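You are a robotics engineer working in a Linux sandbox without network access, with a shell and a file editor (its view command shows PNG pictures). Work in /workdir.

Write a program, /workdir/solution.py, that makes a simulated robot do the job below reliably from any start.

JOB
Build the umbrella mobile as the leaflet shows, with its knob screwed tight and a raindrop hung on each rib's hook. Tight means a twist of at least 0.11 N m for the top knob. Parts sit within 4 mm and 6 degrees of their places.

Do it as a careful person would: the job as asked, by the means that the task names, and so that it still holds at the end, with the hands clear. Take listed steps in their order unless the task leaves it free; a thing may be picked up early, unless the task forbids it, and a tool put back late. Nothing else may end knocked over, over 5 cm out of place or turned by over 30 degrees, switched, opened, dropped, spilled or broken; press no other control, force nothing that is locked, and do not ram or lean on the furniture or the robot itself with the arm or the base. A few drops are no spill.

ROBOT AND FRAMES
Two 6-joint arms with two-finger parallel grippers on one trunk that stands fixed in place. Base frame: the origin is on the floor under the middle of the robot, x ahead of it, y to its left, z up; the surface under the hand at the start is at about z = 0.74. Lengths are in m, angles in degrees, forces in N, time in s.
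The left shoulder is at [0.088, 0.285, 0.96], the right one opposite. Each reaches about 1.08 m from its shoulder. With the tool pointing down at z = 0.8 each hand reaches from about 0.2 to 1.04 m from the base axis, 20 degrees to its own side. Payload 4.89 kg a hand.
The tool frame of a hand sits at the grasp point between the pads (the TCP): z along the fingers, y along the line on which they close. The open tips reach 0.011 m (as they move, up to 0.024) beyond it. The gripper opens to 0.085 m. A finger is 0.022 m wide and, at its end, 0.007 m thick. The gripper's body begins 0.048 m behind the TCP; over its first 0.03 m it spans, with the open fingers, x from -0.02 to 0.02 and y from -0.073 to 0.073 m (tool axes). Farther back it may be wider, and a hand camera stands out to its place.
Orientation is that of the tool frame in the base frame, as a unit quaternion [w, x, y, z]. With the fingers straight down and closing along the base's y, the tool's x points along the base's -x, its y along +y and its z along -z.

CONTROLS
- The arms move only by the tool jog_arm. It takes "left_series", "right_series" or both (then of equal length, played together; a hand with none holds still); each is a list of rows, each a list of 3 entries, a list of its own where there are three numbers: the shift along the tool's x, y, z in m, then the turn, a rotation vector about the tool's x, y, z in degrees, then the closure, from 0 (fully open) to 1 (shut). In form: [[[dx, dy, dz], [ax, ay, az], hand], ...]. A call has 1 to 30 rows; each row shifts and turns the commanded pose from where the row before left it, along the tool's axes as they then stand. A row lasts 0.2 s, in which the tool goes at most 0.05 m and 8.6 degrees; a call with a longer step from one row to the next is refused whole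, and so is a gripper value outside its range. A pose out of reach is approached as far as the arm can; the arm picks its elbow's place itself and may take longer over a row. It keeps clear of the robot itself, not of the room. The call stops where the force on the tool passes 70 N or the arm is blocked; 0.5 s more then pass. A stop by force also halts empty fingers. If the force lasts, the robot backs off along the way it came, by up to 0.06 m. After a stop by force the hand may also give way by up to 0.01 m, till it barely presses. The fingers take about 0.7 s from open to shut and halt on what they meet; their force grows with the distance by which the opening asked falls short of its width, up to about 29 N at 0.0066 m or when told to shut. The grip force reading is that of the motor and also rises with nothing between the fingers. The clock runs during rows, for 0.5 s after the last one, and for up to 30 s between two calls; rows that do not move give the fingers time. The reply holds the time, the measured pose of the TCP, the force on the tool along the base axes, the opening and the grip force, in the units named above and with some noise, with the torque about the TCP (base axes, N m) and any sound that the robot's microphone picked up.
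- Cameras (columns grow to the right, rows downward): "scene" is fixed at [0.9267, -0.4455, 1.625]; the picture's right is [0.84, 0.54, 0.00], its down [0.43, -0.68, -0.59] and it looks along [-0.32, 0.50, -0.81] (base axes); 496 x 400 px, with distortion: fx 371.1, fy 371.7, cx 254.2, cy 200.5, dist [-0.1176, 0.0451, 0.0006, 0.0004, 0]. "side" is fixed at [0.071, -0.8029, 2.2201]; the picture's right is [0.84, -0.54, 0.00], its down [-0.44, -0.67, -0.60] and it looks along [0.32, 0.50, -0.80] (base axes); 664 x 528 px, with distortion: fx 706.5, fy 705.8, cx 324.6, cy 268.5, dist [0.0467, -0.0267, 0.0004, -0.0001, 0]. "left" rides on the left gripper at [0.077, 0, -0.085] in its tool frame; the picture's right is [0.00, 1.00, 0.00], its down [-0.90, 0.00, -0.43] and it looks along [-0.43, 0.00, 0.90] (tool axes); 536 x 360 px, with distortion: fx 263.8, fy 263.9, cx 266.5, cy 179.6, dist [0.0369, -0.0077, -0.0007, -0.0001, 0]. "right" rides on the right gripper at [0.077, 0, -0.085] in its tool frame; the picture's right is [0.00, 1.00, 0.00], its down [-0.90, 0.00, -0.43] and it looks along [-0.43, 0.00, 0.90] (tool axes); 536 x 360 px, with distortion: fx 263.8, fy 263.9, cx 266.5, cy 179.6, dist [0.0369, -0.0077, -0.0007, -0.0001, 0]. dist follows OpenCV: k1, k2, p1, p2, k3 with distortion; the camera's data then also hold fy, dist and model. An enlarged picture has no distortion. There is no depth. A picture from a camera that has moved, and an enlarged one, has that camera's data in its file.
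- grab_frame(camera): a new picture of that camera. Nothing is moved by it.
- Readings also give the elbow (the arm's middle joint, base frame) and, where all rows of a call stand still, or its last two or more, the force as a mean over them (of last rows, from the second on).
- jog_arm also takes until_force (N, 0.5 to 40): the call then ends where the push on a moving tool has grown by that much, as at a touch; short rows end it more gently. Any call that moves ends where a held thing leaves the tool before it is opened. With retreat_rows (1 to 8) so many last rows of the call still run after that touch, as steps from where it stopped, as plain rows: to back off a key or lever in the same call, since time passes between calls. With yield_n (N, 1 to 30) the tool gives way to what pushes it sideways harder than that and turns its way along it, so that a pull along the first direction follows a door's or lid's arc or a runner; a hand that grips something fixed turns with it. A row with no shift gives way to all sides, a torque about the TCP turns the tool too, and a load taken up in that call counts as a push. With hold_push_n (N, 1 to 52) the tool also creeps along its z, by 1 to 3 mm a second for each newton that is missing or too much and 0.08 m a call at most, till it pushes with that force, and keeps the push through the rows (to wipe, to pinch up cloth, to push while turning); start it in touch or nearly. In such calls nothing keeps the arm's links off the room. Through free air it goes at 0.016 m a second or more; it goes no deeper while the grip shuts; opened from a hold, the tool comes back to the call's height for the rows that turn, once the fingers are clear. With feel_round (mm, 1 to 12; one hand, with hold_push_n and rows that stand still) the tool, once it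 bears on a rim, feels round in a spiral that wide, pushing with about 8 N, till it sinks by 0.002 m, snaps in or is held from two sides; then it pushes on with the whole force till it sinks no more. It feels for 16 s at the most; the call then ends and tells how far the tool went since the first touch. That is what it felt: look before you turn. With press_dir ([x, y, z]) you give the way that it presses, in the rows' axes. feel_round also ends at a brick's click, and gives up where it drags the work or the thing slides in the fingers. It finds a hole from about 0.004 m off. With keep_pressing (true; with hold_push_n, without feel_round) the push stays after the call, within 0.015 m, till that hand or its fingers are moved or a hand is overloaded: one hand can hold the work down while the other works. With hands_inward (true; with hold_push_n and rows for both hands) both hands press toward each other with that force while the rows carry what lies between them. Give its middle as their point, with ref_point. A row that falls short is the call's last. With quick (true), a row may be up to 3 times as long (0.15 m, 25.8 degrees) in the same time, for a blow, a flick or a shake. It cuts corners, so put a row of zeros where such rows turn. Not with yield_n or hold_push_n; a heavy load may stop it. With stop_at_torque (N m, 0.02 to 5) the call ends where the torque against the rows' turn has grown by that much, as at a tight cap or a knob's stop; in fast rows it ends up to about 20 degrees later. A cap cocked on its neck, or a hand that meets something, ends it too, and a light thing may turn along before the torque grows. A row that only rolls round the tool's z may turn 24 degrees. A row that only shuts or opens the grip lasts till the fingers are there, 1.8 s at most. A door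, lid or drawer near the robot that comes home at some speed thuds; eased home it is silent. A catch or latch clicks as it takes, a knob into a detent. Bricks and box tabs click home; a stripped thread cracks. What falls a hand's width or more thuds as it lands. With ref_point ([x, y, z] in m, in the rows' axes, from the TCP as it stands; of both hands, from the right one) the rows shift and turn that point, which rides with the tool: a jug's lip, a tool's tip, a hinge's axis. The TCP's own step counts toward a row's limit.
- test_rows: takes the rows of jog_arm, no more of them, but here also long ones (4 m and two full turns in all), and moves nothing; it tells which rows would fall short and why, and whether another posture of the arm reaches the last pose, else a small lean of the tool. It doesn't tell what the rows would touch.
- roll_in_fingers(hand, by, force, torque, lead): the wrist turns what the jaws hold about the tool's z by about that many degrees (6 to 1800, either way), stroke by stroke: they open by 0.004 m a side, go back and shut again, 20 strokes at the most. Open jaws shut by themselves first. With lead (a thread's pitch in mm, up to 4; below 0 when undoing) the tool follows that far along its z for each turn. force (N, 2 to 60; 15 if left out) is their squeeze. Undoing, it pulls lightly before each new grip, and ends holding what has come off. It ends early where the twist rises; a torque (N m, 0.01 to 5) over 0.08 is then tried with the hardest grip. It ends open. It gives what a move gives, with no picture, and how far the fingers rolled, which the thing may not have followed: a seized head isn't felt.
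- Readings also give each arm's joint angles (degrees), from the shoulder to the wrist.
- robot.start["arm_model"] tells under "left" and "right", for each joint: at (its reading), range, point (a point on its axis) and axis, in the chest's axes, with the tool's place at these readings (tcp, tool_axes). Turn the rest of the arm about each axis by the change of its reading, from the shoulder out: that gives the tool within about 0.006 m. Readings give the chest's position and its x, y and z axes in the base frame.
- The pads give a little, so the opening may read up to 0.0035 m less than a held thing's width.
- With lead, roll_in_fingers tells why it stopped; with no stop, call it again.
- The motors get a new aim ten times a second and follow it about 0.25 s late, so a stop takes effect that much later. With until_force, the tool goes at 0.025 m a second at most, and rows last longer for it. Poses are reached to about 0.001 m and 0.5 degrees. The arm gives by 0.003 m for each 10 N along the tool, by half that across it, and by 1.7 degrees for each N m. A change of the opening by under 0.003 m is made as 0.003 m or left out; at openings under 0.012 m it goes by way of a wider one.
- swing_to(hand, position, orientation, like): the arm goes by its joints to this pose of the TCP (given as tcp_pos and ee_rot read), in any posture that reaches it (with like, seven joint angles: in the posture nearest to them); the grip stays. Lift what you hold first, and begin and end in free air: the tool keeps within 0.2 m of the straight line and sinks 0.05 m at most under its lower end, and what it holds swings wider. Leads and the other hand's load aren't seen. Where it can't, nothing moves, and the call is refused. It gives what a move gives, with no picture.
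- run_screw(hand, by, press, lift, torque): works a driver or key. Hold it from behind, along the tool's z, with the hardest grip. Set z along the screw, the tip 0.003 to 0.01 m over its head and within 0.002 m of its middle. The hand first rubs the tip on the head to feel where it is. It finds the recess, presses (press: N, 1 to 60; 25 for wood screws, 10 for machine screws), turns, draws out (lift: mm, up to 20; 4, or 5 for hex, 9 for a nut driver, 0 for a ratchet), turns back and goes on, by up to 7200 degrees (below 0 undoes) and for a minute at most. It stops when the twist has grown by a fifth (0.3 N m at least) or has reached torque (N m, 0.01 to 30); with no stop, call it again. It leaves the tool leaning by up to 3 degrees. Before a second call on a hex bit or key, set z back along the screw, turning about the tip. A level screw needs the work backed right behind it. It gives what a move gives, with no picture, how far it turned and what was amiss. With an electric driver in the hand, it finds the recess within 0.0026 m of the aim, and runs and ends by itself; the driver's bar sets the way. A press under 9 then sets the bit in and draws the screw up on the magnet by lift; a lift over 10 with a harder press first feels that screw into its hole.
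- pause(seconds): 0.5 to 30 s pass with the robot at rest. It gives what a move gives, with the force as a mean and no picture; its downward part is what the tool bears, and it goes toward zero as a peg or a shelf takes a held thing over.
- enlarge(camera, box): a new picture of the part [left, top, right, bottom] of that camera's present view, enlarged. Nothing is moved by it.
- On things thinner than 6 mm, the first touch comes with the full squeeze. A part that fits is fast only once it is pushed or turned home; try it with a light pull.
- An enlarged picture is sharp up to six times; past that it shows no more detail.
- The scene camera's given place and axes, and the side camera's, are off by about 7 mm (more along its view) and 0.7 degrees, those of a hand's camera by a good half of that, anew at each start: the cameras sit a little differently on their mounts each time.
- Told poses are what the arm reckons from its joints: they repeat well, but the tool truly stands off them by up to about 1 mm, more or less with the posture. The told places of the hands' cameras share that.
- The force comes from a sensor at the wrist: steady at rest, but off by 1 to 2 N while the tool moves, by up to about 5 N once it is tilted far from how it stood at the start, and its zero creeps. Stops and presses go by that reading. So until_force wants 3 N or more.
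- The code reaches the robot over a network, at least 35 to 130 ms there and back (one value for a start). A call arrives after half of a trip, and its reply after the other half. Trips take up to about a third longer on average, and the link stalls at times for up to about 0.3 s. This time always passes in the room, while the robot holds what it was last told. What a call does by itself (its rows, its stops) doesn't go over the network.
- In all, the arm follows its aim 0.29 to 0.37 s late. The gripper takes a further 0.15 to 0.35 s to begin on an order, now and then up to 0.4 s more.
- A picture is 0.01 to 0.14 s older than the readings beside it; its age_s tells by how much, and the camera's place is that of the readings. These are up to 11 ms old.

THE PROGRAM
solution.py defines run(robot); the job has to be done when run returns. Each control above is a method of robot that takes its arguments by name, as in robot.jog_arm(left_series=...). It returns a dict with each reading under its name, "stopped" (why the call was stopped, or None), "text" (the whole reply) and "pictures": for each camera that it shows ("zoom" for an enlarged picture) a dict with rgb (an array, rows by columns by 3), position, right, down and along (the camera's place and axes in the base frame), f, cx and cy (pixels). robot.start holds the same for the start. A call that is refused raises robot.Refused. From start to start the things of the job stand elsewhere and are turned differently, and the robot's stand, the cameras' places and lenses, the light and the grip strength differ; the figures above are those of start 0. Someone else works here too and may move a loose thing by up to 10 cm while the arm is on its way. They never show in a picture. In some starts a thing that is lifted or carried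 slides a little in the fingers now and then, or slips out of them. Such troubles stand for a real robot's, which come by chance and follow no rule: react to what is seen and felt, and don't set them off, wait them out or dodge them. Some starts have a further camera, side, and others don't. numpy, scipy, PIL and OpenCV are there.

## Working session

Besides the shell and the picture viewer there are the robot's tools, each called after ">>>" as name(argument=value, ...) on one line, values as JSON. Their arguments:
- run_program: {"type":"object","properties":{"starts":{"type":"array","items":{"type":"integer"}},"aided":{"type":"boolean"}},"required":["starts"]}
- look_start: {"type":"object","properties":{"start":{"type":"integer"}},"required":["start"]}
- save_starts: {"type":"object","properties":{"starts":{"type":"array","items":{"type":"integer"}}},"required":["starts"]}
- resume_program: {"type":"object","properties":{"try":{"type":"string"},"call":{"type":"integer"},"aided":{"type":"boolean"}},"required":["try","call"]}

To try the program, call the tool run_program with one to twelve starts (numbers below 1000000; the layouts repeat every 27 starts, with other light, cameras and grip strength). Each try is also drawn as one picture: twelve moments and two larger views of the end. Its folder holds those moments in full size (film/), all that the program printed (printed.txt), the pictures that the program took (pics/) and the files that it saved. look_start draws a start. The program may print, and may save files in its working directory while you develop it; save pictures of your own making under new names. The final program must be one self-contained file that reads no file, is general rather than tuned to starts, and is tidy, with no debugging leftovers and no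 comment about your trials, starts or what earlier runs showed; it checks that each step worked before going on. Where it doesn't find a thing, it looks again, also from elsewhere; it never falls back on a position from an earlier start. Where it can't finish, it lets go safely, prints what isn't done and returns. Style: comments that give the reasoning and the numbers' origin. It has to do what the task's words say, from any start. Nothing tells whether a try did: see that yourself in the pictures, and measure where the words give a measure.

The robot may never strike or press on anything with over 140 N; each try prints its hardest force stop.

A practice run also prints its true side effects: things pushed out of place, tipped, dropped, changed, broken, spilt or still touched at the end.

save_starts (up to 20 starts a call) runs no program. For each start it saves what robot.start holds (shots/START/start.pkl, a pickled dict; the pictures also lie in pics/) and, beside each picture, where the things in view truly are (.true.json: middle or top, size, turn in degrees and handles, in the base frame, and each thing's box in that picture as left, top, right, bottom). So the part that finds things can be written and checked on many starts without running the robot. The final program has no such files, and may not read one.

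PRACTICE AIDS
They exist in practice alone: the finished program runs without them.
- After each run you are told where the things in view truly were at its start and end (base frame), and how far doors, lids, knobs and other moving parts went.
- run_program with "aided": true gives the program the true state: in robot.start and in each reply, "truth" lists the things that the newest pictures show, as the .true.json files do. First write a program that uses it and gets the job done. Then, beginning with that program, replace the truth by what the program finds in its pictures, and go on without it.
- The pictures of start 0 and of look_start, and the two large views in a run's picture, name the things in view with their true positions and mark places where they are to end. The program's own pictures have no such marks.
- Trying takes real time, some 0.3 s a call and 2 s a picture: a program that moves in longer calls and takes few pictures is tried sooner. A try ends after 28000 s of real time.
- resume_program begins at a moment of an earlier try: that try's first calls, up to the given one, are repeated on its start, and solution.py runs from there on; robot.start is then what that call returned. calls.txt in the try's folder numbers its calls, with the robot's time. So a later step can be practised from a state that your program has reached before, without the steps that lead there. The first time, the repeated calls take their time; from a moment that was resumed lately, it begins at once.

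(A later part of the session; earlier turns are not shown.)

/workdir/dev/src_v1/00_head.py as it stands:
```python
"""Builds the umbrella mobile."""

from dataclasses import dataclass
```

>>> run_program(starts=[59,61,63,65])

```text
start 59: the program ran to its end; ended at 115 s after 63 calls; force stops 0; side effects: none; picture: runs/020_start59/film.png
truly, at the start (base frame, m): puddle base middle [0.566, -0.037, 0.758], turned 10.0 degrees; plywood duck middle [0.676, -0.32, 0.772], turned -108.0 degrees; plywood duck middle [0.72, -0.334, 0.772], turned -108.0 degrees; plywood splash middle [0.764, -0.348, 0.772], turned -108.0 degrees; plywood splash middle [0.808, -0.362, 0.772], turned -108.0 degrees; mobile mast middle [0.871, -0.241, 0.849], turned -108.0 degrees; slotted hub middle [0.726, -0.21, 0.772], turned -108.0 degrees; umbrella rib middle [0.553, 0.224, 0.782], turned -85.0 degrees; hanging raindrop middle [0.543, 0.339, 0.781], turned -85.0 degrees; umbrella rib middle [0.589, 0.227, 0.782], turned -85.0 degrees; hanging raindrop middle [0.579, 0.342, 0.781], turned -85.0 degrees; umbrella rib middle [0.625, 0.231, 0.782], turned -85.0 degrees; hanging raindrop middle [0.615, 0.345, 0.781], turned -85.0 degrees; umbrella rib middle [0.661, 0.234, 0.782], turned -85.0 degrees; hanging raindrop middle [0.651, 0.348, 0.781], turned -85.0 degrees; umbrella rib middle [0.697, 0.237, 0.782], turned -85.0 degrees
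truly, at the end (base frame, m): puddle base middle [0.579, -0.096, 0.758], turned 10.0 degrees; plywood duck middle [0.676, -0.32, 0.772], turned -108.0 degrees; plywood duck middle [0.72, -0.334, 0.772], turned -108.0 degrees; plywood splash middle [0.764, -0.348, 0.772], turned -108.0 degrees; plywood splash middle [0.808, -0.362, 0.772], turned -108.0 degrees; mobile mast middle [0.871, -0.241, 0.849], turned -108.0 degrees; slotted hub middle [0.726, -0.21, 0.772], turned -108.0 degrees; umbrella rib middle [0.553, 0.224, 0.782], turned -85.0 degrees; hanging raindrop middle [0.543, 0.339, 0.781], turned -85.0 degrees; umbrella rib middle [0.589, 0.227, 0.782], turned -85.0 degrees; hanging raindrop middle [0.579, 0.342, 0.781], turned -85.0 degrees; umbrella rib middle [0.625, 0.231, 0.782], turned -85.0 degrees; hanging raindrop middle [0.615, 0.345, 0.781], turned -85.0 degrees; umbrella rib middle [0.661, 0.234, 0.782], turned -85.0 degrees; hanging raindrop middle [0.651, 0.348, 0.781], turned -85.0 degrees; umbrella rib middle [0.697, 0.237, 0.782], turned -85.0 degrees
Trouble: the base was not where it had been.
Trouble: the left hand stopped on its way (it fell short).
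Trouble: the left hand stopped on its way (it fell short).
Trouble: the left hand stopped on its way (it fell short).
Trouble: the left hand stopped on its way (it fell short).
Trouble: the left hand stopped on its way (it fell short).
Trouble: the left hand stopped on its way (it fell short).
Trouble: the left hand stopped on its way (it fell short).
Giving up: 8 tries at one step have failed.
Trouble: the left hand stopped on its way (it fell short).
Not built in: duck 1, duck 2, splash 1, splash 2, mast, hub, rib 1, rib 2, rib 3, rib 4, rib 5, rib 6, cap, knob, drop 1, drop 2, drop 3, drop 4, drop 5, drop 6

start 61: the program ran to its end; ended at 1103 s after 458 calls; force stops 0; side effects: none; picture: runs/020_start61/film.png
truly, at the start (base frame, m): puddle base middle [0.735, -0.023, 0.758], turned 178.0 degrees; plywood duck middle [0.634, -0.336, 0.772], turned -76.0 degrees; plywood duck middle [0.678, -0.325, 0.772], turned -76.0 degrees; plywood splash middle [0.723, -0.313, 0.772], turned -76.0 degrees; plywood splash middle [0.768, -0.302, 0.772], turned -76.0 degrees; mobile mast middle [0.759, -0.166, 0.849], turned -76.0 degrees; slotted hub middle [0.618, -0.215, 0.772], turned -76.0 degrees; umbrella rib middle [0.569, 0.276, 0.782], turned -117.0 degrees; hanging raindrop middle [0.621, 0.378, 0.781], turned -117.0 degrees; umbrella rib middle [0.601, 0.259, 0.782], turned -117.0 degrees; hanging raindrop middle [0.653, 0.362, 0.781], turned -117.0 degrees; umbrella rib middle [0.633, 0.243, 0.782], turned -117.0 degrees; hanging raindrop middle [0.685, 0.346, 0.781], turned -117.0 degrees; umbrella rib middle [0.666, 0.227, 0.782], turned -117.0 degrees; hanging raindrop middle [0.717, 0.33, 0.781], turned -117.0 degrees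; umbrella rib middle [0.698, 0.211, 0.782], turned -117.0 degrees
truly, at the end (base frame, m): puddle base middle [0.665, -0.008, 0.758], turned 178.0 degrees; plywood duck middle [0.626, 0.038, 0.774], turned 179.0 degrees; plywood duck middle [0.721, 0.037, 0.775], turned 178.0 degrees; plywood splash middle [0.62, -0.037, 0.776], turned 179.0 degrees; plywood splash middle [0.722, -0.038, 0.775], turned -1.0 degrees; mobile mast middle [0.608, 0.003, 0.779], turned 48.0 degrees; slotted hub middle [0.878, 0.026, 0.787], turned -111.0 degrees; umbrella rib middle [0.569, 0.276, 0.782], turned -117.0 degrees; hanging raindrop middle [0.621, 0.378, 0.781], turned -117.0 degrees; umbrella rib middle [0.601, 0.259, 0.782], turned -117.0 degrees; hanging raindrop middle [0.653, 0.362, 0.781], turned -117.0 degrees; umbrella rib middle [0.633, 0.243, 0.782], turned -117.0 degrees; hanging raindrop middle [0.685, 0.346, 0.781], turned -117.0 degrees; umbrella rib middle [0.666, 0.227, 0.782], turned -117.0 degrees; hanging raindrop middle [0.717, 0.33, 0.781], turned -117.0 degrees; umbrella rib middle [0.698, 0.211, 0.782], turned -117.0 degrees
Trouble: the other hand missed the mast.
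Trouble: the mast does not show in its place.
Trouble: the tray is not to be seen.
Trouble: the tray is not to be seen.
Trouble: the tray is not to be seen.
Trouble: the tray is not to be seen.
Trouble: the tray is not to be seen.
Giving up: 8 tries at one step have failed.
Not built in: mast, hub, rib 1, rib 2, rib 3, rib 4, rib 5, rib 6, cap, knob, drop 1, drop 2, drop 3, drop 4, drop 5, drop 6

start 63: the program ran to its end; ended at 3368 s after 1338 calls; force stops 1, the hardest at 70 N; side effects: none; picture: runs/020_start63/film.png
truly, at the start (base frame, m): puddle base middle [0.668, 0.009, 0.758], turned 168.0 degrees; plywood duck middle [0.651, -0.32, 0.772], turned -85.0 degrees; plywood duck middle [0.697, -0.315, 0.772], turned -85.0 degrees; plywood splash middle [0.743, -0.31, 0.772], turned -85.0 degrees; plywood splash middle [0.789, -0.306, 0.772], turned -85.0 degrees; mobile mast middle [0.8, -0.17, 0.849], turned -85.0 degrees; slotted hub middle [0.654, -0.198, 0.772], turned -85.0 degrees; umbrella rib middle [0.528, 0.214, 0.782], turned -71.0 degrees; hanging raindrop middle [0.491, 0.323, 0.781], turned -71.0 degrees; umbrella rib middle [0.562, 0.226, 0.782], turned -71.0 degrees; hanging raindrop middle [0.525, 0.335, 0.781], turned -71.0 degrees; umbrella rib middle [0.596, 0.238, 0.782], turned -71.0 degrees; hanging raindrop middle [0.559, 0.347, 0.781], turned -71.0 degrees; umbrella rib middle [0.63, 0.25, 0.782], turned -71.0 degrees; hanging raindrop middle [0.593, 0.358, 0.781], turned -71.0 degrees; umbrella rib middle [0.664, 0.261, 0.782], turned -71.0 degrees
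truly, at the end (base frame, m): puddle base middle [0.668, 0.008, 0.758], turned 168.0 degrees; plywood duck middle [0.639, 0.061, 0.774], turned 168.0 degrees; plywood duck middle [0.73, 0.042, 0.774], turned 168.0 degrees; plywood splash middle [0.617, -0.012, 0.774], turned -12.0 degrees; plywood splash middle [0.719, -0.034, 0.774], turned 168.0 degrees; mobile mast middle [0.675, 0.011, 0.853], turned -73.0 degrees; slotted hub middle [0.675, 0.01, 0.89], turned -72.0 degrees; umbrella rib middle [0.527, 0.213, 0.785], turned -69.0 degrees; hanging raindrop middle [0.49, 0.323, 0.781], turned -71.0 degrees; umbrella rib middle [0.562, 0.226, 0.782], turned -71.0 degrees; hanging raindrop middle [0.524, 0.335, 0.781], turned -71.0 degrees; umbrella rib middle [0.596, 0.238, 0.782], turned -71.0 degrees; hanging raindrop middle [0.558, 0.347, 0.781], turned -71.0 degrees; umbrella rib middle [0.63, 0.25, 0.782], turned -71.0 degrees; hanging raindrop middle [0.592, 0.358, 0.781], turned -71.0 degrees; umbrella rib middle [0.664, 0.261, 0.782], turned -71.0 degrees
Trouble: the fingers missed the splash 2.
Trouble: the fingers missed the splash 2.
Trouble: the fingers missed the splash 2.
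Trouble: the fingers missed the splash 2.
Trouble: the rib 1 is not to be seen.
Trouble: the rib 1 is not to be seen.
Trouble: the rib 1 is not to be seen.
Trouble: the rib 1 is not to be seen.
Trouble: the rib 1 is not to be seen.
Trouble: the rib 1 is not to be seen.
Trouble: the rib 1 is not to be seen.
Giving up: 8 tries at one step have failed.
Not built in: rib 1, rib 2, rib 3, rib 4, rib 5, rib 6, cap, knob, drop 1, drop 2, drop 3, drop 4, drop 5, drop 6

start 65: the program ran to its end; ended at 1743 s after 771 calls; force stops 0; side effects: none; picture: runs/020_start65/film.png
truly, at the start (base frame, m): puddle base middle [0.617, -0.001, 0.758], turned 115.0 degrees; plywood duck middle [0.672, -0.37, 0.772], turned -76.0 degrees; plywood duck middle [0.717, -0.359, 0.772], turned -76.0 degrees; plywood splash middle [0.761, -0.348, 0.772], turned -76.0 degrees; plywood splash middle [0.806, -0.337, 0.772], turned -76.0 degrees; mobile mast middle [0.798, -0.201, 0.849], turned -76.0 degrees; slotted hub middle [0.657, -0.25, 0.772], turned -76.0 degrees; umbrella rib middle [0.574, 0.228, 0.782], turned -91.0 degrees; hanging raindrop middle [0.576, 0.343, 0.781], turned -91.0 degrees; umbrella rib middle [0.61, 0.227, 0.782], turned -91.0 degrees; hanging raindrop middle [0.612, 0.342, 0.781], turned -91.0 degrees; umbrella rib middle [0.646, 0.227, 0.782], turned -91.0 degrees; hanging raindrop middle [0.648, 0.342, 0.781], turned -91.0 degrees; umbrella rib middle [0.682, 0.226, 0.782], turned -91.0 degrees; hanging raindrop middle [0.684, 0.341, 0.781], turned -91.0 degrees; umbrella rib middle [0.718, 0.225, 0.782], turned -91.0 degrees
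truly, at the end (base frame, m): puddle base middle [0.614, -0.002, 0.758], turned 115.0 degrees; plywood duck middle [0.638, 0.053, 0.774], turned 115.0 degrees; plywood duck middle [0.678, -0.031, 0.774], turned 115.0 degrees; plywood splash middle [0.567, 0.026, 0.774], turned -65.0 degrees; plywood splash middle [0.611, -0.068, 0.774], turned -65.0 degrees; mobile mast middle [0.62, -0.006, 0.853], turned -65.0 degrees; slotted hub middle [0.619, -0.007, 0.89], turned -125.0 degrees; umbrella rib middle [0.56, 0.307, 0.758], turned 174.0 degrees; hanging raindrop middle [0.577, 0.353, 0.781], turned -91.0 degrees; umbrella rib middle [0.61, 0.227, 0.782], turned -91.0 degrees; hanging raindrop middle [0.612, 0.342, 0.781], turned -92.0 degrees; umbrella rib middle [0.646, 0.227, 0.782], turned -91.0 degrees; hanging raindrop middle [0.648, 0.342, 0.781], turned -91.0 degrees; umbrella rib middle [0.682, 0.226, 0.782], turned -91.0 degrees; hanging raindrop middle [0.684, 0.341, 0.781], turned -91.0 degrees; umbrella rib middle [0.718, 0.225, 0.782], turned -91.0 degrees
Trouble: the duck 2 has slipped out of the fingers.
Trouble: the hub has slipped out of the fingers.
Trouble: the hub did not go home.
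Trouble: the fingers missed the rib 1.
Trouble: the fingers missed the rib 1.
Trouble: the fingers missed the rib 1.
Trouble: there is no room to grip the rib 1.
Trouble: there is no room to grip the rib 1.
Trouble: there is no room to grip the rib 1.
Trouble: there is no room to grip the rib 1.
Giving up: 8 tries at one step have failed.
Not built in: rib 1, rib 2, rib 3, rib 4, rib 5, rib 6, cap, knob, drop 1, drop 2, drop 3, drop 4, drop 5, drop 6
```

```bash
cd /workdir && ls runs | tail -20 && wc -l src/*.py
```

```text
018_start28
018_start29
018_start31
018_start32
018_start33
018_start34
018_start35
018_start37
019_start36
019_start38
019_start39
019_start40
019_start54
019_start55
019_start57
019_start58
020_start59
020_start61
020_start63
020_start65
   16 src/00_head.py
   90 src/10_frames.py
  301 src/20_vision.py
  237 src/30_parts.py
  133 src/35_grips.py
  175 src/40_arm.py
  319 src/50_bench.py
  474 src/60_job.py
 1745 total
```

```bash
cd /workdir && cat src/00_head.py src/10_frames.py src/40_arm.py
```

```text
"""Builds the umbrella mobile in the leaflet's order: ducks and splashes into the base, then mast,
hub, six ribs, cap and knob, and last a raindrop on each rib's hook.

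Everything is found in the hands' cameras. The hand on the side of a part's holder fetches it, the
other hand's camera measures how it sits in the fingers, and it is lowered into place by feel and
looked at. A part that has slipped away is sought, pinched however it lies and, if need be, passed
from hand to hand till it is held the right way up.
"""

from dataclasses import dataclass

import cv2
import numpy as np
from scipy import ndimage
from scipy.spatial.transform import Rotation

MM = 0.001


# ---------------------------------------------------------------------------
# Frames. A pose is a 4 x 4 matrix in metres; angles are in degrees.
# ---------------------------------------------------------------------------

def shift(x=0.0, y=0.0, z=0.0):
    T = np.eye(4)
    T[:3, 3] = x, y, z
    return T


def turn(x=0.0, y=0.0, z=0.0):
    """A turn by the rotation vector (x, y, z)."""
    T = np.eye(4)
    T[:3, :3] = cv2.Rodrigues(np.radians([x, y, z]).astype(float))[0]
    return T


def nudge(v):
    """A small change of pose: three shifts in mm, then three turns in degrees."""
    return shift(*(np.asarray(v[:3]) * MM)) @ turn(*v[3:6])


def as_nudge(T):
    return np.r_[T[:3, 3] / MM, Rotation.from_matrix(T[:3, :3]).as_rotvec(degrees=True)]


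def inv(T):
    return np.linalg.inv(T)


def carry(T, points):
    return np.asarray(points, float) @ T[:3, :3].T + T[:3, 3]


def place(T):
    return T[:3, 3].copy()


def yaw_of(T):
    return np.degrees(np.arctan2(T[1, 0], T[0, 0]))


def bearing(v):
    return np.degrees(np.arctan2(v[1], v[0]))


def wrap(angle, period=360.0):
    return (angle + period / 2) % period - period / 2


def upright(p, yaw):
    return shift(*p) @ turn(z=yaw)


def unit(v):
    return v / np.maximum(np.linalg.norm(v, axis=-1, keepdims=True), 1e-12)


def framed(origin, y, z):
    """The pose at origin with this y axis and its z axis as near to the given one as can be."""
    T = shift(*origin)
    x = unit(np.cross(y, z))
    T[:3, :3] = np.c_[x, unit(y), np.cross(x, unit(y))]
    return T


def at(x=0.0, y=0.0, z=0.0):
    """A shift in mm."""
    return shift(x * MM, y * MM, z * MM)


def raised(T, mm):
    return at(z=mm) @ T


def at_height(T, z):
    return shift(z=z - T[2, 3]) @ T


def about(point, T):
    """The turn T, made about this point."""
    return shift(*point) @ T @ shift(*-np.asarray(point))


def gap(A, B):
    """How far two poses are apart, in mm and in degrees."""
    return np.linalg.norm(as_nudge(inv(A) @ B).reshape(2, 3), axis=1)


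# ---------------------------------------------------------------------------
# An arm with its gripper and camera.
# ---------------------------------------------------------------------------

class Trouble(Exception):
    """A step has not worked."""


CAMERA = shift(0.077, 0, -0.085) @ turn(y=-25.5) @ turn(z=90)      # the hand's camera in the tool's frame


def sighting(point, distance, heading, dip):
    """The tool pose whose camera looks at point along this heading, dipping by this angle."""
    T = turn(z=heading) @ turn(y=dip - 64.5) @ DOWN
    return shift(*(point - carry(T @ CAMERA, [0, 0, distance]))) @ T


class Arm:
    def __init__(self, robot, name):
        self.robot, self.name, self.side = robot, name, 1 if name == "left" else -1
        self.shoulder = np.array([0.06, 0.42 * self.side, 0.96])
        self.mount, self.offset = np.eye(4), np.eye(4)      # corrections to the camera's and the arm's told place
        self.bias = np.zeros(3)                             # how far off the watching hand sees these fingers
        self.load = None                                    # the part in the fingers
        self.exit = None                                    # the steps (m) that lead out of a tight place
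        picture = robot.start["pictures"][name]
        self.f, self.centre = picture["f"], np.array([picture["cx"], picture["cy"]])
        self.size = np.array(picture["rgb"].shape[1::-1])
        self.read(robot.start)
        self.aim, self.closure = self.pose, 0.0

    def read(self, reply):
        w, x, y, z = reply[self.name + "_ee_rot"]
        T = shift(*reply[self.name + "_tcp_pos"])
        T[:3, :3] = Rotation.from_quat([x, y, z, w]).as_matrix()
        self.pose = self.offset @ T
        self.force = np.array(reply[self.name + "_force"])
        self.width = reply[self.name + "_grip_width"] / MM

    def shift_frame(self, offset):
        change, self.offset = offset @ inv(self.offset), offset
        self.aim, self.pose = change @ self.aim, change @ self.pose

    # From the arm model: the wrist's centre is 0.242 m behind the TCP and 0.133 m beside the plane
    # in which the arm bends; a link of 0.1 m leads to it from the end of the forearm, and upper arm
    # and forearm are 0.817 m together, of which 0.812 m leave the elbow slightly bent.

    def heading(self, T):
        """The bearing of the arm's plane with the tool at T."""
        wrist = (carry(T, [0, 0, -0.242]) - self.shoulder)[:2]
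        return bearing(wrist) + self.side * np.degrees(np.arcsin(0.133 / max(np.linalg.norm(wrist), 0.15)))

    def reaches(self, T):
        ahead = turn(z=self.heading(T))[:3, :3]
        wrist = carry(T, [0, 0, -0.242]) - self.shoulder
        forearm = (wrist - 0.1 * unit(np.cross(T[:3, 2], ahead[:, 1]))) @ ahead
        return np.hypot(forearm[0], forearm[2]) < 0.812

    def eased(self, T):
        """T, with the fingers leaning away from the robot as far as it takes to reach it."""
        axis = -turn(z=self.heading(T))[:3, 1]
        for lean in np.arange(0, 45, 0.5):
            leaning = about(place(T), turn(*lean * axis)) @ T
            if self.reaches(leaning):
                return leaning
        raise Trouble(f"the {self.name} hand cannot reach that far")

    def posture(self, T):
        """A pose as place, lean and yaw. The wrist rolls 175 degrees either way from the arm's
        heading, so the yaw is counted from there and a move never crosses the wrist's stop."""
        axis = np.cross(T[:3, 2], [0, 0, 1])
        lean = unit(axis) * np.degrees(np.arctan2(np.linalg.norm(axis), -T[2, 2]))
        middle = self.heading(T)
        return np.r_[place(T), lean, middle + wrap(yaw_of(turn(*-lean) @ T @ DOWN) - middle)]

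    def roll(self, T):
        return self.posture(T)[6] - self.heading(T)

    def line(self, start, goal, stride):
        """Poses from start to goal, at most stride (mm) and a row's 8.6 degrees apart."""
        a, b = self.posture(start), self.posture(goal)
        n = int(max(np.linalg.norm((b - a)[:3]) / (stride * MM), np.linalg.norm((b - a)[3:]) / 8.4)) + 1
        while True:
            poses = [self.eased(shift(*q[:3]) @ turn(*q[3:6]) @ turn(z=q[6]) @ DOWN) for q in np.linspace(a, b, n + 1)[1:]]
            if all(gap(p, q)[1] < 8.5 for p, q in zip([start] + poses, poses)):
                return poses
            n += 1 + n // 4

    def jog(self, poses, **options):
        """Plays the poses as rows. Returns why the robot stopped, if it did."""
        steps = [as_nudge(inv(a) @ b) for a, b in zip([self.aim] + poses, poses)]
        rows = [[(s[:3] * MM).tolist(), s[3:].tolist(), self.closure] for s in steps]
        for i in range(0, len(rows), 30):
            reply = self.robot.jog_arm(**{self.name + "_series": rows[i:i + 30]}, **options)
            self.read(reply)
            stopped = reply["stopped"]
            self.aim = self.pose if stopped else poses[i:i + 30][-1]
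            if self.load and (self.width < 1.5 or "left the tool" in (stopped or "")):
                raise Trouble(f"the {self.let_go('lost')} has slipped out of the fingers")
            if stopped:
                return stopped
        return None

    def let_go(self, state):
        """Notes that the part is no longer in the fingers, and where it left them."""
        part, self.load = self.load, None
        part.state, part.pose = state, self.pose @ part.pose
        return part

    def move(self, *goals, stride=40):
        """Straight from goal to goal through free air. A still row keeps each corner sharp."""
        poses = [self.aim]
        for goal in goals:
            poses += self.line(poses[-1], goal, stride)
            poses += poses[-1:]
        stopped = self.jog(poses[1:] + poses[-1:])
        if stopped or np.any(gap(self.aim, self.pose) > (12, 4)):
            self.aim = self.pose
            raise Trouble(f"the {self.name} hand stopped on its way ({stopped or 'it fell short'})")
        # Rows are relative, so the pose that the robot holds has to be reckoned along. Of what is
        # missing, half a millimetre or degree at most is friction in the joints; the rest is that reckoning.
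        miss = as_nudge(inv(self.aim) @ self.pose)
        self.aim = self.aim @ nudge(miss - np.clip(miss, -1, 1) / 2)

    def travel(self, goal, height):
        """Up to the given height, across, and down to the goal."""
        if np.any(gap(self.aim, goal) > (5, 2)):
            self.move(*[at_height(T, max(height, T[2, 3])) for T in (self.aim, goal)], goal)

    def withdraw(self, height):
        """Slowly out of a tight place, by the way noted for it or else straight up; then to this height."""
        steps, self.exit = self.exit or [(0, 0, 0.035)] * int(self.aim[2, 3] < height - 0.04), None
        if steps:
            self.move(*[shift(*step) @ self.aim for step in np.cumsum(steps, axis=0)], stride=10)
        if self.aim[2, 3] < height - 0.01:
            self.move(at_height(self.aim, height))

    def trim(self, goal, tip=(0, 0, 0)):
        """Moves to the goal, and on if friction leaves the tip (in the tool's frame) beside its place."""
        self.move(goal)
        for slack in (0.35, 0.5):
            miss = carry(goal, tip) - carry(self.pose, tip)
            if np.linalg.norm(miss[:2]) > slack * MM:
                self.move(shift(*miss) @ self.aim)

    def feel(self, goal, force, stride=3):
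        """Toward the goal till the push has grown by force. Returns whether it has."""
        start = self.aim
        stopped = self.jog(self.line(start, goal, stride), until_force=force)
        if stopped:
            way = unit(place(goal) - place(start))
            self.aim = shift(*way * (way @ (place(self.pose) - place(start)))) @ start
        return bool(stopped)

    def set_fingers(self, opening, now=True):
        """Opens to this width (mm), at once or along with the next move. Zero grips with full force."""
        self.closure = float(np.clip(1 - opening / 85, 0, 1))
        if now:
            self.jog([self.aim] * 2)

    def look(self, points=None, margin=10):
        """A picture, enlarged to hold the points with a margin (mm), at most six times."""
        low, high = np.zeros(2), self.size.astype(float)
        if points is not None:
            seen = carry(inv(self.pose @ CAMERA @ self.mount), points)
            depth = np.maximum(seen[:, 2:], 0.03)
            pixels, pad = self.centre + self.f * seen[:, :2] / depth, self.f * margin * MM / depth
            low = np.clip((pixels - pad).min(0), 0, self.size)
            high = np.clip((pixels + pad).max(0), 0, self.size)
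        span = self.size * np.clip(np.max((high - low) / self.size), 1 / 6, 1)
        corner = np.clip((low + high - span) / 2, 0, self.size - span)
        reply = self.robot.enlarge(camera=self.name, box=[int(round(v)) for v in (*corner, *(corner + span))])
        return View(reply["pictures"]["zoom"], self.offset, self.mount)
```

```bash
cd /workdir && cat src/20_vision.py
```

```text
# ---------------------------------------------------------------------------
# Vision. Every part has a face of one colour and a known outline. The outline
# is laid into the picture, the nearest border of that colour is sought along
# each normal, and the pose is solved for by least squares.
# ---------------------------------------------------------------------------

class View:
    """An enlarged, hence undistorted, picture with the camera's pose."""

    def __init__(self, picture, offset, mount):
        axes = np.array([picture[k] for k in ("right", "down", "along")], float).T
        self.told = shift(*picture["position"])
        self.told[:3, :3] = Rotation.from_matrix(axes).as_matrix()
        self.pose = offset @ self.told @ mount
        self.back = inv(self.pose)
        self.f = float(picture["f"])
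        self.centre = np.array([picture["cx"], picture["cy"]], float)
        self.rgb = cv2.GaussianBlur(np.asarray(picture["rgb"], np.float32), (0, 0), 0.7)
        self.size = np.array(self.rgb.shape[1::-1])

    def displace(self, step):
        self.pose = shift(*step) @ self.pose
        self.back = inv(self.pose)

    def pixels(self, points):
        """Where points, given in the camera's frame, lie in the picture."""
        return self.centre + self.f * points[..., :2] / np.maximum(points[..., 2:], 0.01)

    def project(self, points):
        return self.pixels(carry(self.back, points))

    def shows(self, pixels, margin=2):
        return np.all((pixels >= margin) & (pixels <= self.size - 1 - margin), axis=-1)

    def under(self, image, points):
        """What an image of this picture's size holds where these points lie."""
        u, v = np.moveaxis(np.clip(self.project(points) + 0.5, 0, self.size - 1).astype(int), -1, 0)
        return image[v, u]

    def covered(self, points, spacing):
        """The pixels that a body covers, given as points on its surface this far (mm) apart."""
        mask = np.zeros(self.size[::-1], np.uint8)
        pixels = self.project(points)
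        u, v = np.round(pixels[self.shows(pixels, 0)]).astype(int).T
        mask[v, u] = 1
        reach = int(spacing * MM * self.f / max(np.median(carry(self.back, points)[:, 2]), 0.1)) + 1
        return cv2.dilate(mask, np.ones((2 * reach + 1, 2 * reach + 1), np.uint8)) > 0

    def colours(self, pixels):
        return cv2.remap(self.rgb, pixels.astype(np.float32), None, cv2.INTER_LINEAR,
                         borderMode=cv2.BORDER_REPLICATE)


def tint(rgb):
    """Red and blue against green, which shade leaves alone, and the brightness; all as logs."""
    r, g, b = np.moveaxis(np.log(rgb + 12.0), -1, 0)
    return np.stack([r - g, b - g, (r + g + b) / 3], -1)


class Paint:
    """A colour, as ranges of red against green, blue against green and blue against red."""

    def __init__(self, rg=(-9, 9), bg=(-9, 9), br=(-9, 9)):
        self.low, self.high = np.array([rg, bg, br], float).T

    def member(self, rgb):
        t = tint(rgb)
        t[..., 2] = t[..., 1] - t[..., 0]
        return np.clip(0.5 + np.minimum(t - self.low, self.high - t).min(-1) / 0.12, 0, 1)

    def likeness(self, lines):
        """As member, narrowed to the tone that the inner halves of these lines have in this light."""
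        like, t = self.member(lines), tint(lines)
        half = lines.shape[1] // 2
        inner = t[:, :half][like[:, :half] > 0.5]
        if len(inner) < 10:
            return 0 * like
        return like * np.exp(-0.5 * np.sum(((t - np.median(inner, 0)) / [0.25, 0.25, 0.7]) ** 2, -1))


class Outline:
    """Points along the border of a face, with the border's direction and the way out of the face."""

    def __init__(self, points, along, outward, paint):
        self.points, self.along, self.outward, self.paint = points, along, outward, paint

    def seen_from(self, eye):
        return self


def flat_outline(corners, frame, paint, spacing=1.5, hole=False, skip=()):
    """The outline of a polygon (mm) in the x-y plane of frame, less the sides named in skip."""
    corners = np.asarray(corners, float)
    ends = np.roll(corners, -1, axis=0)
    area = np.sum(corners[:, 0] * ends[:, 1] - corners[:, 1] * ends[:, 0])
    side = np.sign(area) * (-1 if hole else 1)
    points, along = [], []
    for i, (a, b) in enumerate(zip(corners, ends)):
        n = 0 if i in skip else int(round(np.linalg.norm(b - a) / spacing))
        for s in (np.arange(n) + 0.5) / max(n, 1):
            points.append([*(a + s * (b - a)) * MM, 0])
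            along.append([*unit(b - a), 0])
    along = np.array(along)
    outward = side * np.cross(along, [0, 0, 1])
    R = frame[:3, :3]
    return Outline(carry(frame, points), along @ R.T, outward @ R.T, paint)


def joined(*outlines):
    fields = [np.concatenate([getattr(o, k) for o in outlines]) for k in ("points", "along", "outward")]
    return Outline(*fields, outlines[0].paint)


class Slab:
    """A part with two parallel faces. The one toward the camera is the one seen."""

    def __init__(self, back, front, normal):
        self.faces, self.normal, self.paint = (back, front), np.array(normal), front.paint
        self.points = np.concatenate([back.points, front.points])

    def seen_from(self, eye):
        return self.faces[int((eye - self.points.mean(0)) @ self.normal > 0)]


class Silhouette:
    """A convex body, given by its corners (mm). Its outline depends on where it is seen from."""

    def __init__(self, corners, paint, spacing=1.0, bores=(), behind=False):
        self.points, self.paint, self.spacing = np.asarray(corners, float) * MM, paint, spacing * MM
        self.bores = bores                  # the outlines of holes in its ends: they tell which way is up
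        self.sign = -1 if behind else 1     # behind: the paint is not the body's, but that of what it hides

    def seen_from(self, eye):
        middle = self.points.mean(0)
        ahead = unit(middle - eye)
        across = np.linalg.svd(ahead[None])[2][1:]
        rays = self.points - eye
        flat = 1000 * (rays @ across.T) / (rays @ ahead)[:, None]
        rim = self.points[cv2.convexHull(flat.astype(np.float32), returnPoints=False)[:, 0]]
        sides = np.roll(rim, -1, axis=0) - rim
        lengths = np.linalg.norm(sides, axis=1)
        ends = np.cumsum(lengths)
        walked = np.arange(0, ends[-1], self.spacing)
        i = np.searchsorted(ends, walked)
        along = unit(sides)[i]
        points = rim[i] + along * (walked - ends[i] + lengths[i])[:, None]
        outward = unit(np.cross(along, points - eye))
        outward *= self.sign * np.sign(np.sum(outward * (points - middle), axis=1))[:, None]
        return joined(Outline(points, along, outward, self.paint),
                      *[bore for bore in self.bores if ahead[2] * np.sign(middle[2] - bore.points[0, 2]) > 0.3])


def normals_in_picture(view, T, outline):
    """An outline's pixels and outward normals; T is the part's pose in the camera's frame."""
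    at = view.pixels(carry(T, outline.points))
    along = unit(view.pixels(carry(T, outline.points + 1e-4 * outline.along)) - at)
    out = view.pixels(carry(T, outline.points + 1e-4 * outline.outward)) - at
    normal = along[:, ::-1] * [1, -1]
    return at, normal * np.sign(np.sum(normal * out, axis=1))[:, None]


def find_borders(view, at, normal, paint, reach):
    """How far out along each normal the paint ends (pixels), and how clearly (0 to 1)."""
    steps = np.arange(-reach - 5, reach + 6)
    line = at[:, None] + steps[None, :, None] * normal[:, None]
    side = normal[:, None, ::-1] * [1, -1]
    rgb = (view.colours(line) + view.colours(line + side) + view.colours(line - side)) / 3
    like = paint.likeness(rgb) * view.shows(line)
    slope = np.linalg.norm(rgb[:, 2:] - rgb[:, :-2], axis=-1)
    contrast = slope / (np.linalg.norm(rgb[:, 1:-1], axis=-1) + 30)
    k = np.arange(5, len(steps) - 5)
    here, before, after = slope[:, k - 1], slope[:, k - 2], slope[:, k]
    inside = np.maximum(like[:, k - 2], like[:, k - 3])
    outside = np.minimum(like[:, k + 2], like[:, k + 3])
    # A step of 12 % over two pixels is well above the grain and counts in full.
    score = np.minimum(contrast[:, k - 1] / 0.12, 1) * np.maximum(inside - 0.8 * outside, 0)
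    score *= (here >= before) & (here > after) & view.shows(line[:, k + 3])
    best = np.argmax(score * np.exp(-0.5 * (steps[k] / (0.8 * reach)) ** 2), axis=1)
    pick = np.arange(len(at)), best
    bend = np.minimum(before[pick] - 2 * here[pick] + after[pick], -1e-6)
    return steps[k][best] + np.clip(0.5 * (before[pick] - after[pick]) / bend, -0.5, 0.5), score[pick]


def fit(sights, poses, spread, reaches=(6, 3, 1.5, 0.8), start=None):
    """Fits outlines to pictures.

    sights lists (view, outline) pairs; poses(x) gives, for each, the part's pose in the
    camera's frame. spread says how far each unknown may lie from zero, reaches how far
    (mm) borders are sought in each round. Returns x and, for each sight, the share of
    the outline that was found where x puts it.
    """
    spread = np.asarray(spread, float)
    x = np.zeros(len(spread)) if start is None else np.array(start, float)
    for reach in reaches:
        found = []
        for (view, model), T in zip(sights, poses(x)):
            outline = model.seen_from(place(inv(T)))
            at, normal = normals_in_picture(view, T, outline)
            scale = view.f * MM / max(np.median(carry(T, outline.points)[:, 2]), 0.02)
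            offset, score = find_borders(view, at, normal, outline.paint, int(max(reach * scale, 3)))
            found.append((view, outline.points, at + offset[:, None] * normal, normal, score, scale))

        def misses(x):
            return [np.sum((view.pixels(carry(T, points)) - border) * normal, axis=1)
                    for (view, points, border, normal, _, _), T in zip(found, poses(x))]

        for tight in (1.0, 0.6, 0.35, 0.35):
            miss = misses(x)
            # Points far off are other edges and get no say. Neighbours share their errors,
            # so a point is trusted to about a pixel only, not to the tenth that it repeats to.
            weight = np.concatenate([s[4] / (1 + (m / max(0.5 * tight * reach * s[5], 0.7)) ** 2) ** 2
                                     for s, m in zip(found, miss)])
            miss = np.concatenate(miss)
            J = np.stack([np.concatenate(misses(x + 1e-3 * e)) - miss for e in np.eye(len(x))], 1) / 1e-3
            H = J.T @ (weight[:, None] * J) + np.diag(spread ** -2)
            x = x - np.linalg.solve(H, J.T @ (weight * miss) + x / spread ** 2)
    shares = [np.mean((s[4] > 0.25) & (np.abs(m) < max(0.25 * s[5], 1.0))) for s, m in zip(found, misses(x))]
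    return x, np.array(shares)


def refit(views, models, T, spread, reaches=(5, 2.5, 1.2, 0.8), start=None, within=None):
    """The pose near T at which the models best fit the views, and the shares found, view by model.

    spread holds how far it may shift (mm) and turn (degrees), in T's axes; zero holds it fixed.
    within gives each model's pose in T, and start a first guess at the change.
    """
    free = np.flatnonzero(spread)
    within = [np.eye(4)] * len(models) if within is None else within

    def moved(x):
        return T @ nudge(np.eye(6)[:, free] @ x)

    def poses(x):
        now = moved(x)
        return [view.back @ now @ inner for view in views for inner in within]

    x, shares = fit([(view, model) for view in views for model in models], poses,
                    np.asarray(spread)[free], reaches, None if start is None else np.asarray(start)[free])
    return moved(x), shares.reshape(len(views), -1)


def evidence(views, models, T, shares):
    """Weighs poses that show different outlines: points found count for a pose, points missing against it."""
    sizes = np.array([[len(model.seen_from(carry(inv(T), place(view.pose))).points) for model in models] for view in views])
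    return np.sum((shares - 0.25) * sizes)


def search(view, patches, level, around, half, cell, yaws):
    """Where a level pattern of coloured patches best matches the picture, with no first guess.

    patches lists (paint, height in mm over level, corners in mm). The picture is laid flat at
    each patch's height, in cells of the given size up to half from around. A patch scores by its
    paint inside it, less that in a band round it. Returns a pose for each yaw, the best one first.
    """
    n = int(half / cell)
    grid = np.stack(np.meshgrid(*[np.arange(-n, n + 1) * cell] * 2), -1) + around[:2]
    maps = []
    for paint, height, _ in patches:
        at = view.project(np.dstack([grid, np.full(grid.shape[:2], level + height * MM)]))
        maps.append((paint.member(view.colours(at)) * view.shows(at)).astype(np.float32))
    k = int(max(np.linalg.norm(corners, axis=1).max() for _, _, corners in patches) * MM / cell) + 5
    found = []
    for yaw in yaws:
        score = 0
        for flat, (_, _, corners) in zip(maps, patches):
            inside = np.zeros((2 * k + 1, 2 * k + 1), np.uint8)
            turned = corners @ turn(z=yaw)[:2, :2].T * MM / cell + k
            cv2.fillPoly(inside, [np.round(turned * 16).astype(np.int32)], 1, shift=4)
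            band = cv2.dilate(inside, np.ones((7, 7), np.uint8)) - inside
            stencil = (inside / inside.sum() - band / band.sum()).astype(np.float32)
            score = score + cv2.filter2D(flat, -1, stencil, borderType=cv2.BORDER_CONSTANT) / len(patches)
        found.append((score.max(), upright([*grid[np.unravel_index(score.argmax(), score.shape)], level], yaw)))
    return [T for _, T in sorted(found, key=lambda option: -option[0])]


def match(views, masks, probes, weights, around, rng, keep=40):
    """Poses, in any attitude, that lay a part on the masks of all views at once, best first.

    probes are points of the part, with weights above zero, and points just off it, with weights
    below. Random poses around the given place are scored, and the best ones climb on in ever
    smaller random steps.
    """
    middle = probes[weights > 0].mean(0)

    def score(R, p):
        points = (probes - middle) @ R.transpose(0, 2, 1) + p[:, None]
        return sum(view.under(mask, points) @ weights for view, mask in zip(views, masks)) / len(views)

    R, p = Rotation.random(4000, random_state=rng).as_matrix(), around + rng.normal(0, 7 * MM, (4000, 3))
    best = np.argsort(-score(R, p))[:keep]
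    R, p = R[best], p[best]
    for step in np.geomspace(1, 0.15, 16):
        change = rng.normal(0, step, (keep, 40, 6)) * (np.arange(40) > 0)[:, None]
        turns = Rotation.from_rotvec(15 * change[..., 3:].reshape(-1, 3), degrees=True).as_matrix()
        R, p = turns @ np.repeat(R, 40, axis=0), (p[:, None] + 5 * MM * change[..., :3]).reshape(-1, 3)
        scores = score(R, p)
        best = 40 * np.arange(keep) + scores.reshape(keep, 40).argmax(1)
        R, p = R[best], p[best]
    return [framed(p[i], R[i, :, 1], R[i, :, 2]) @ shift(*-middle) for i in np.argsort(-scores[best])]
```

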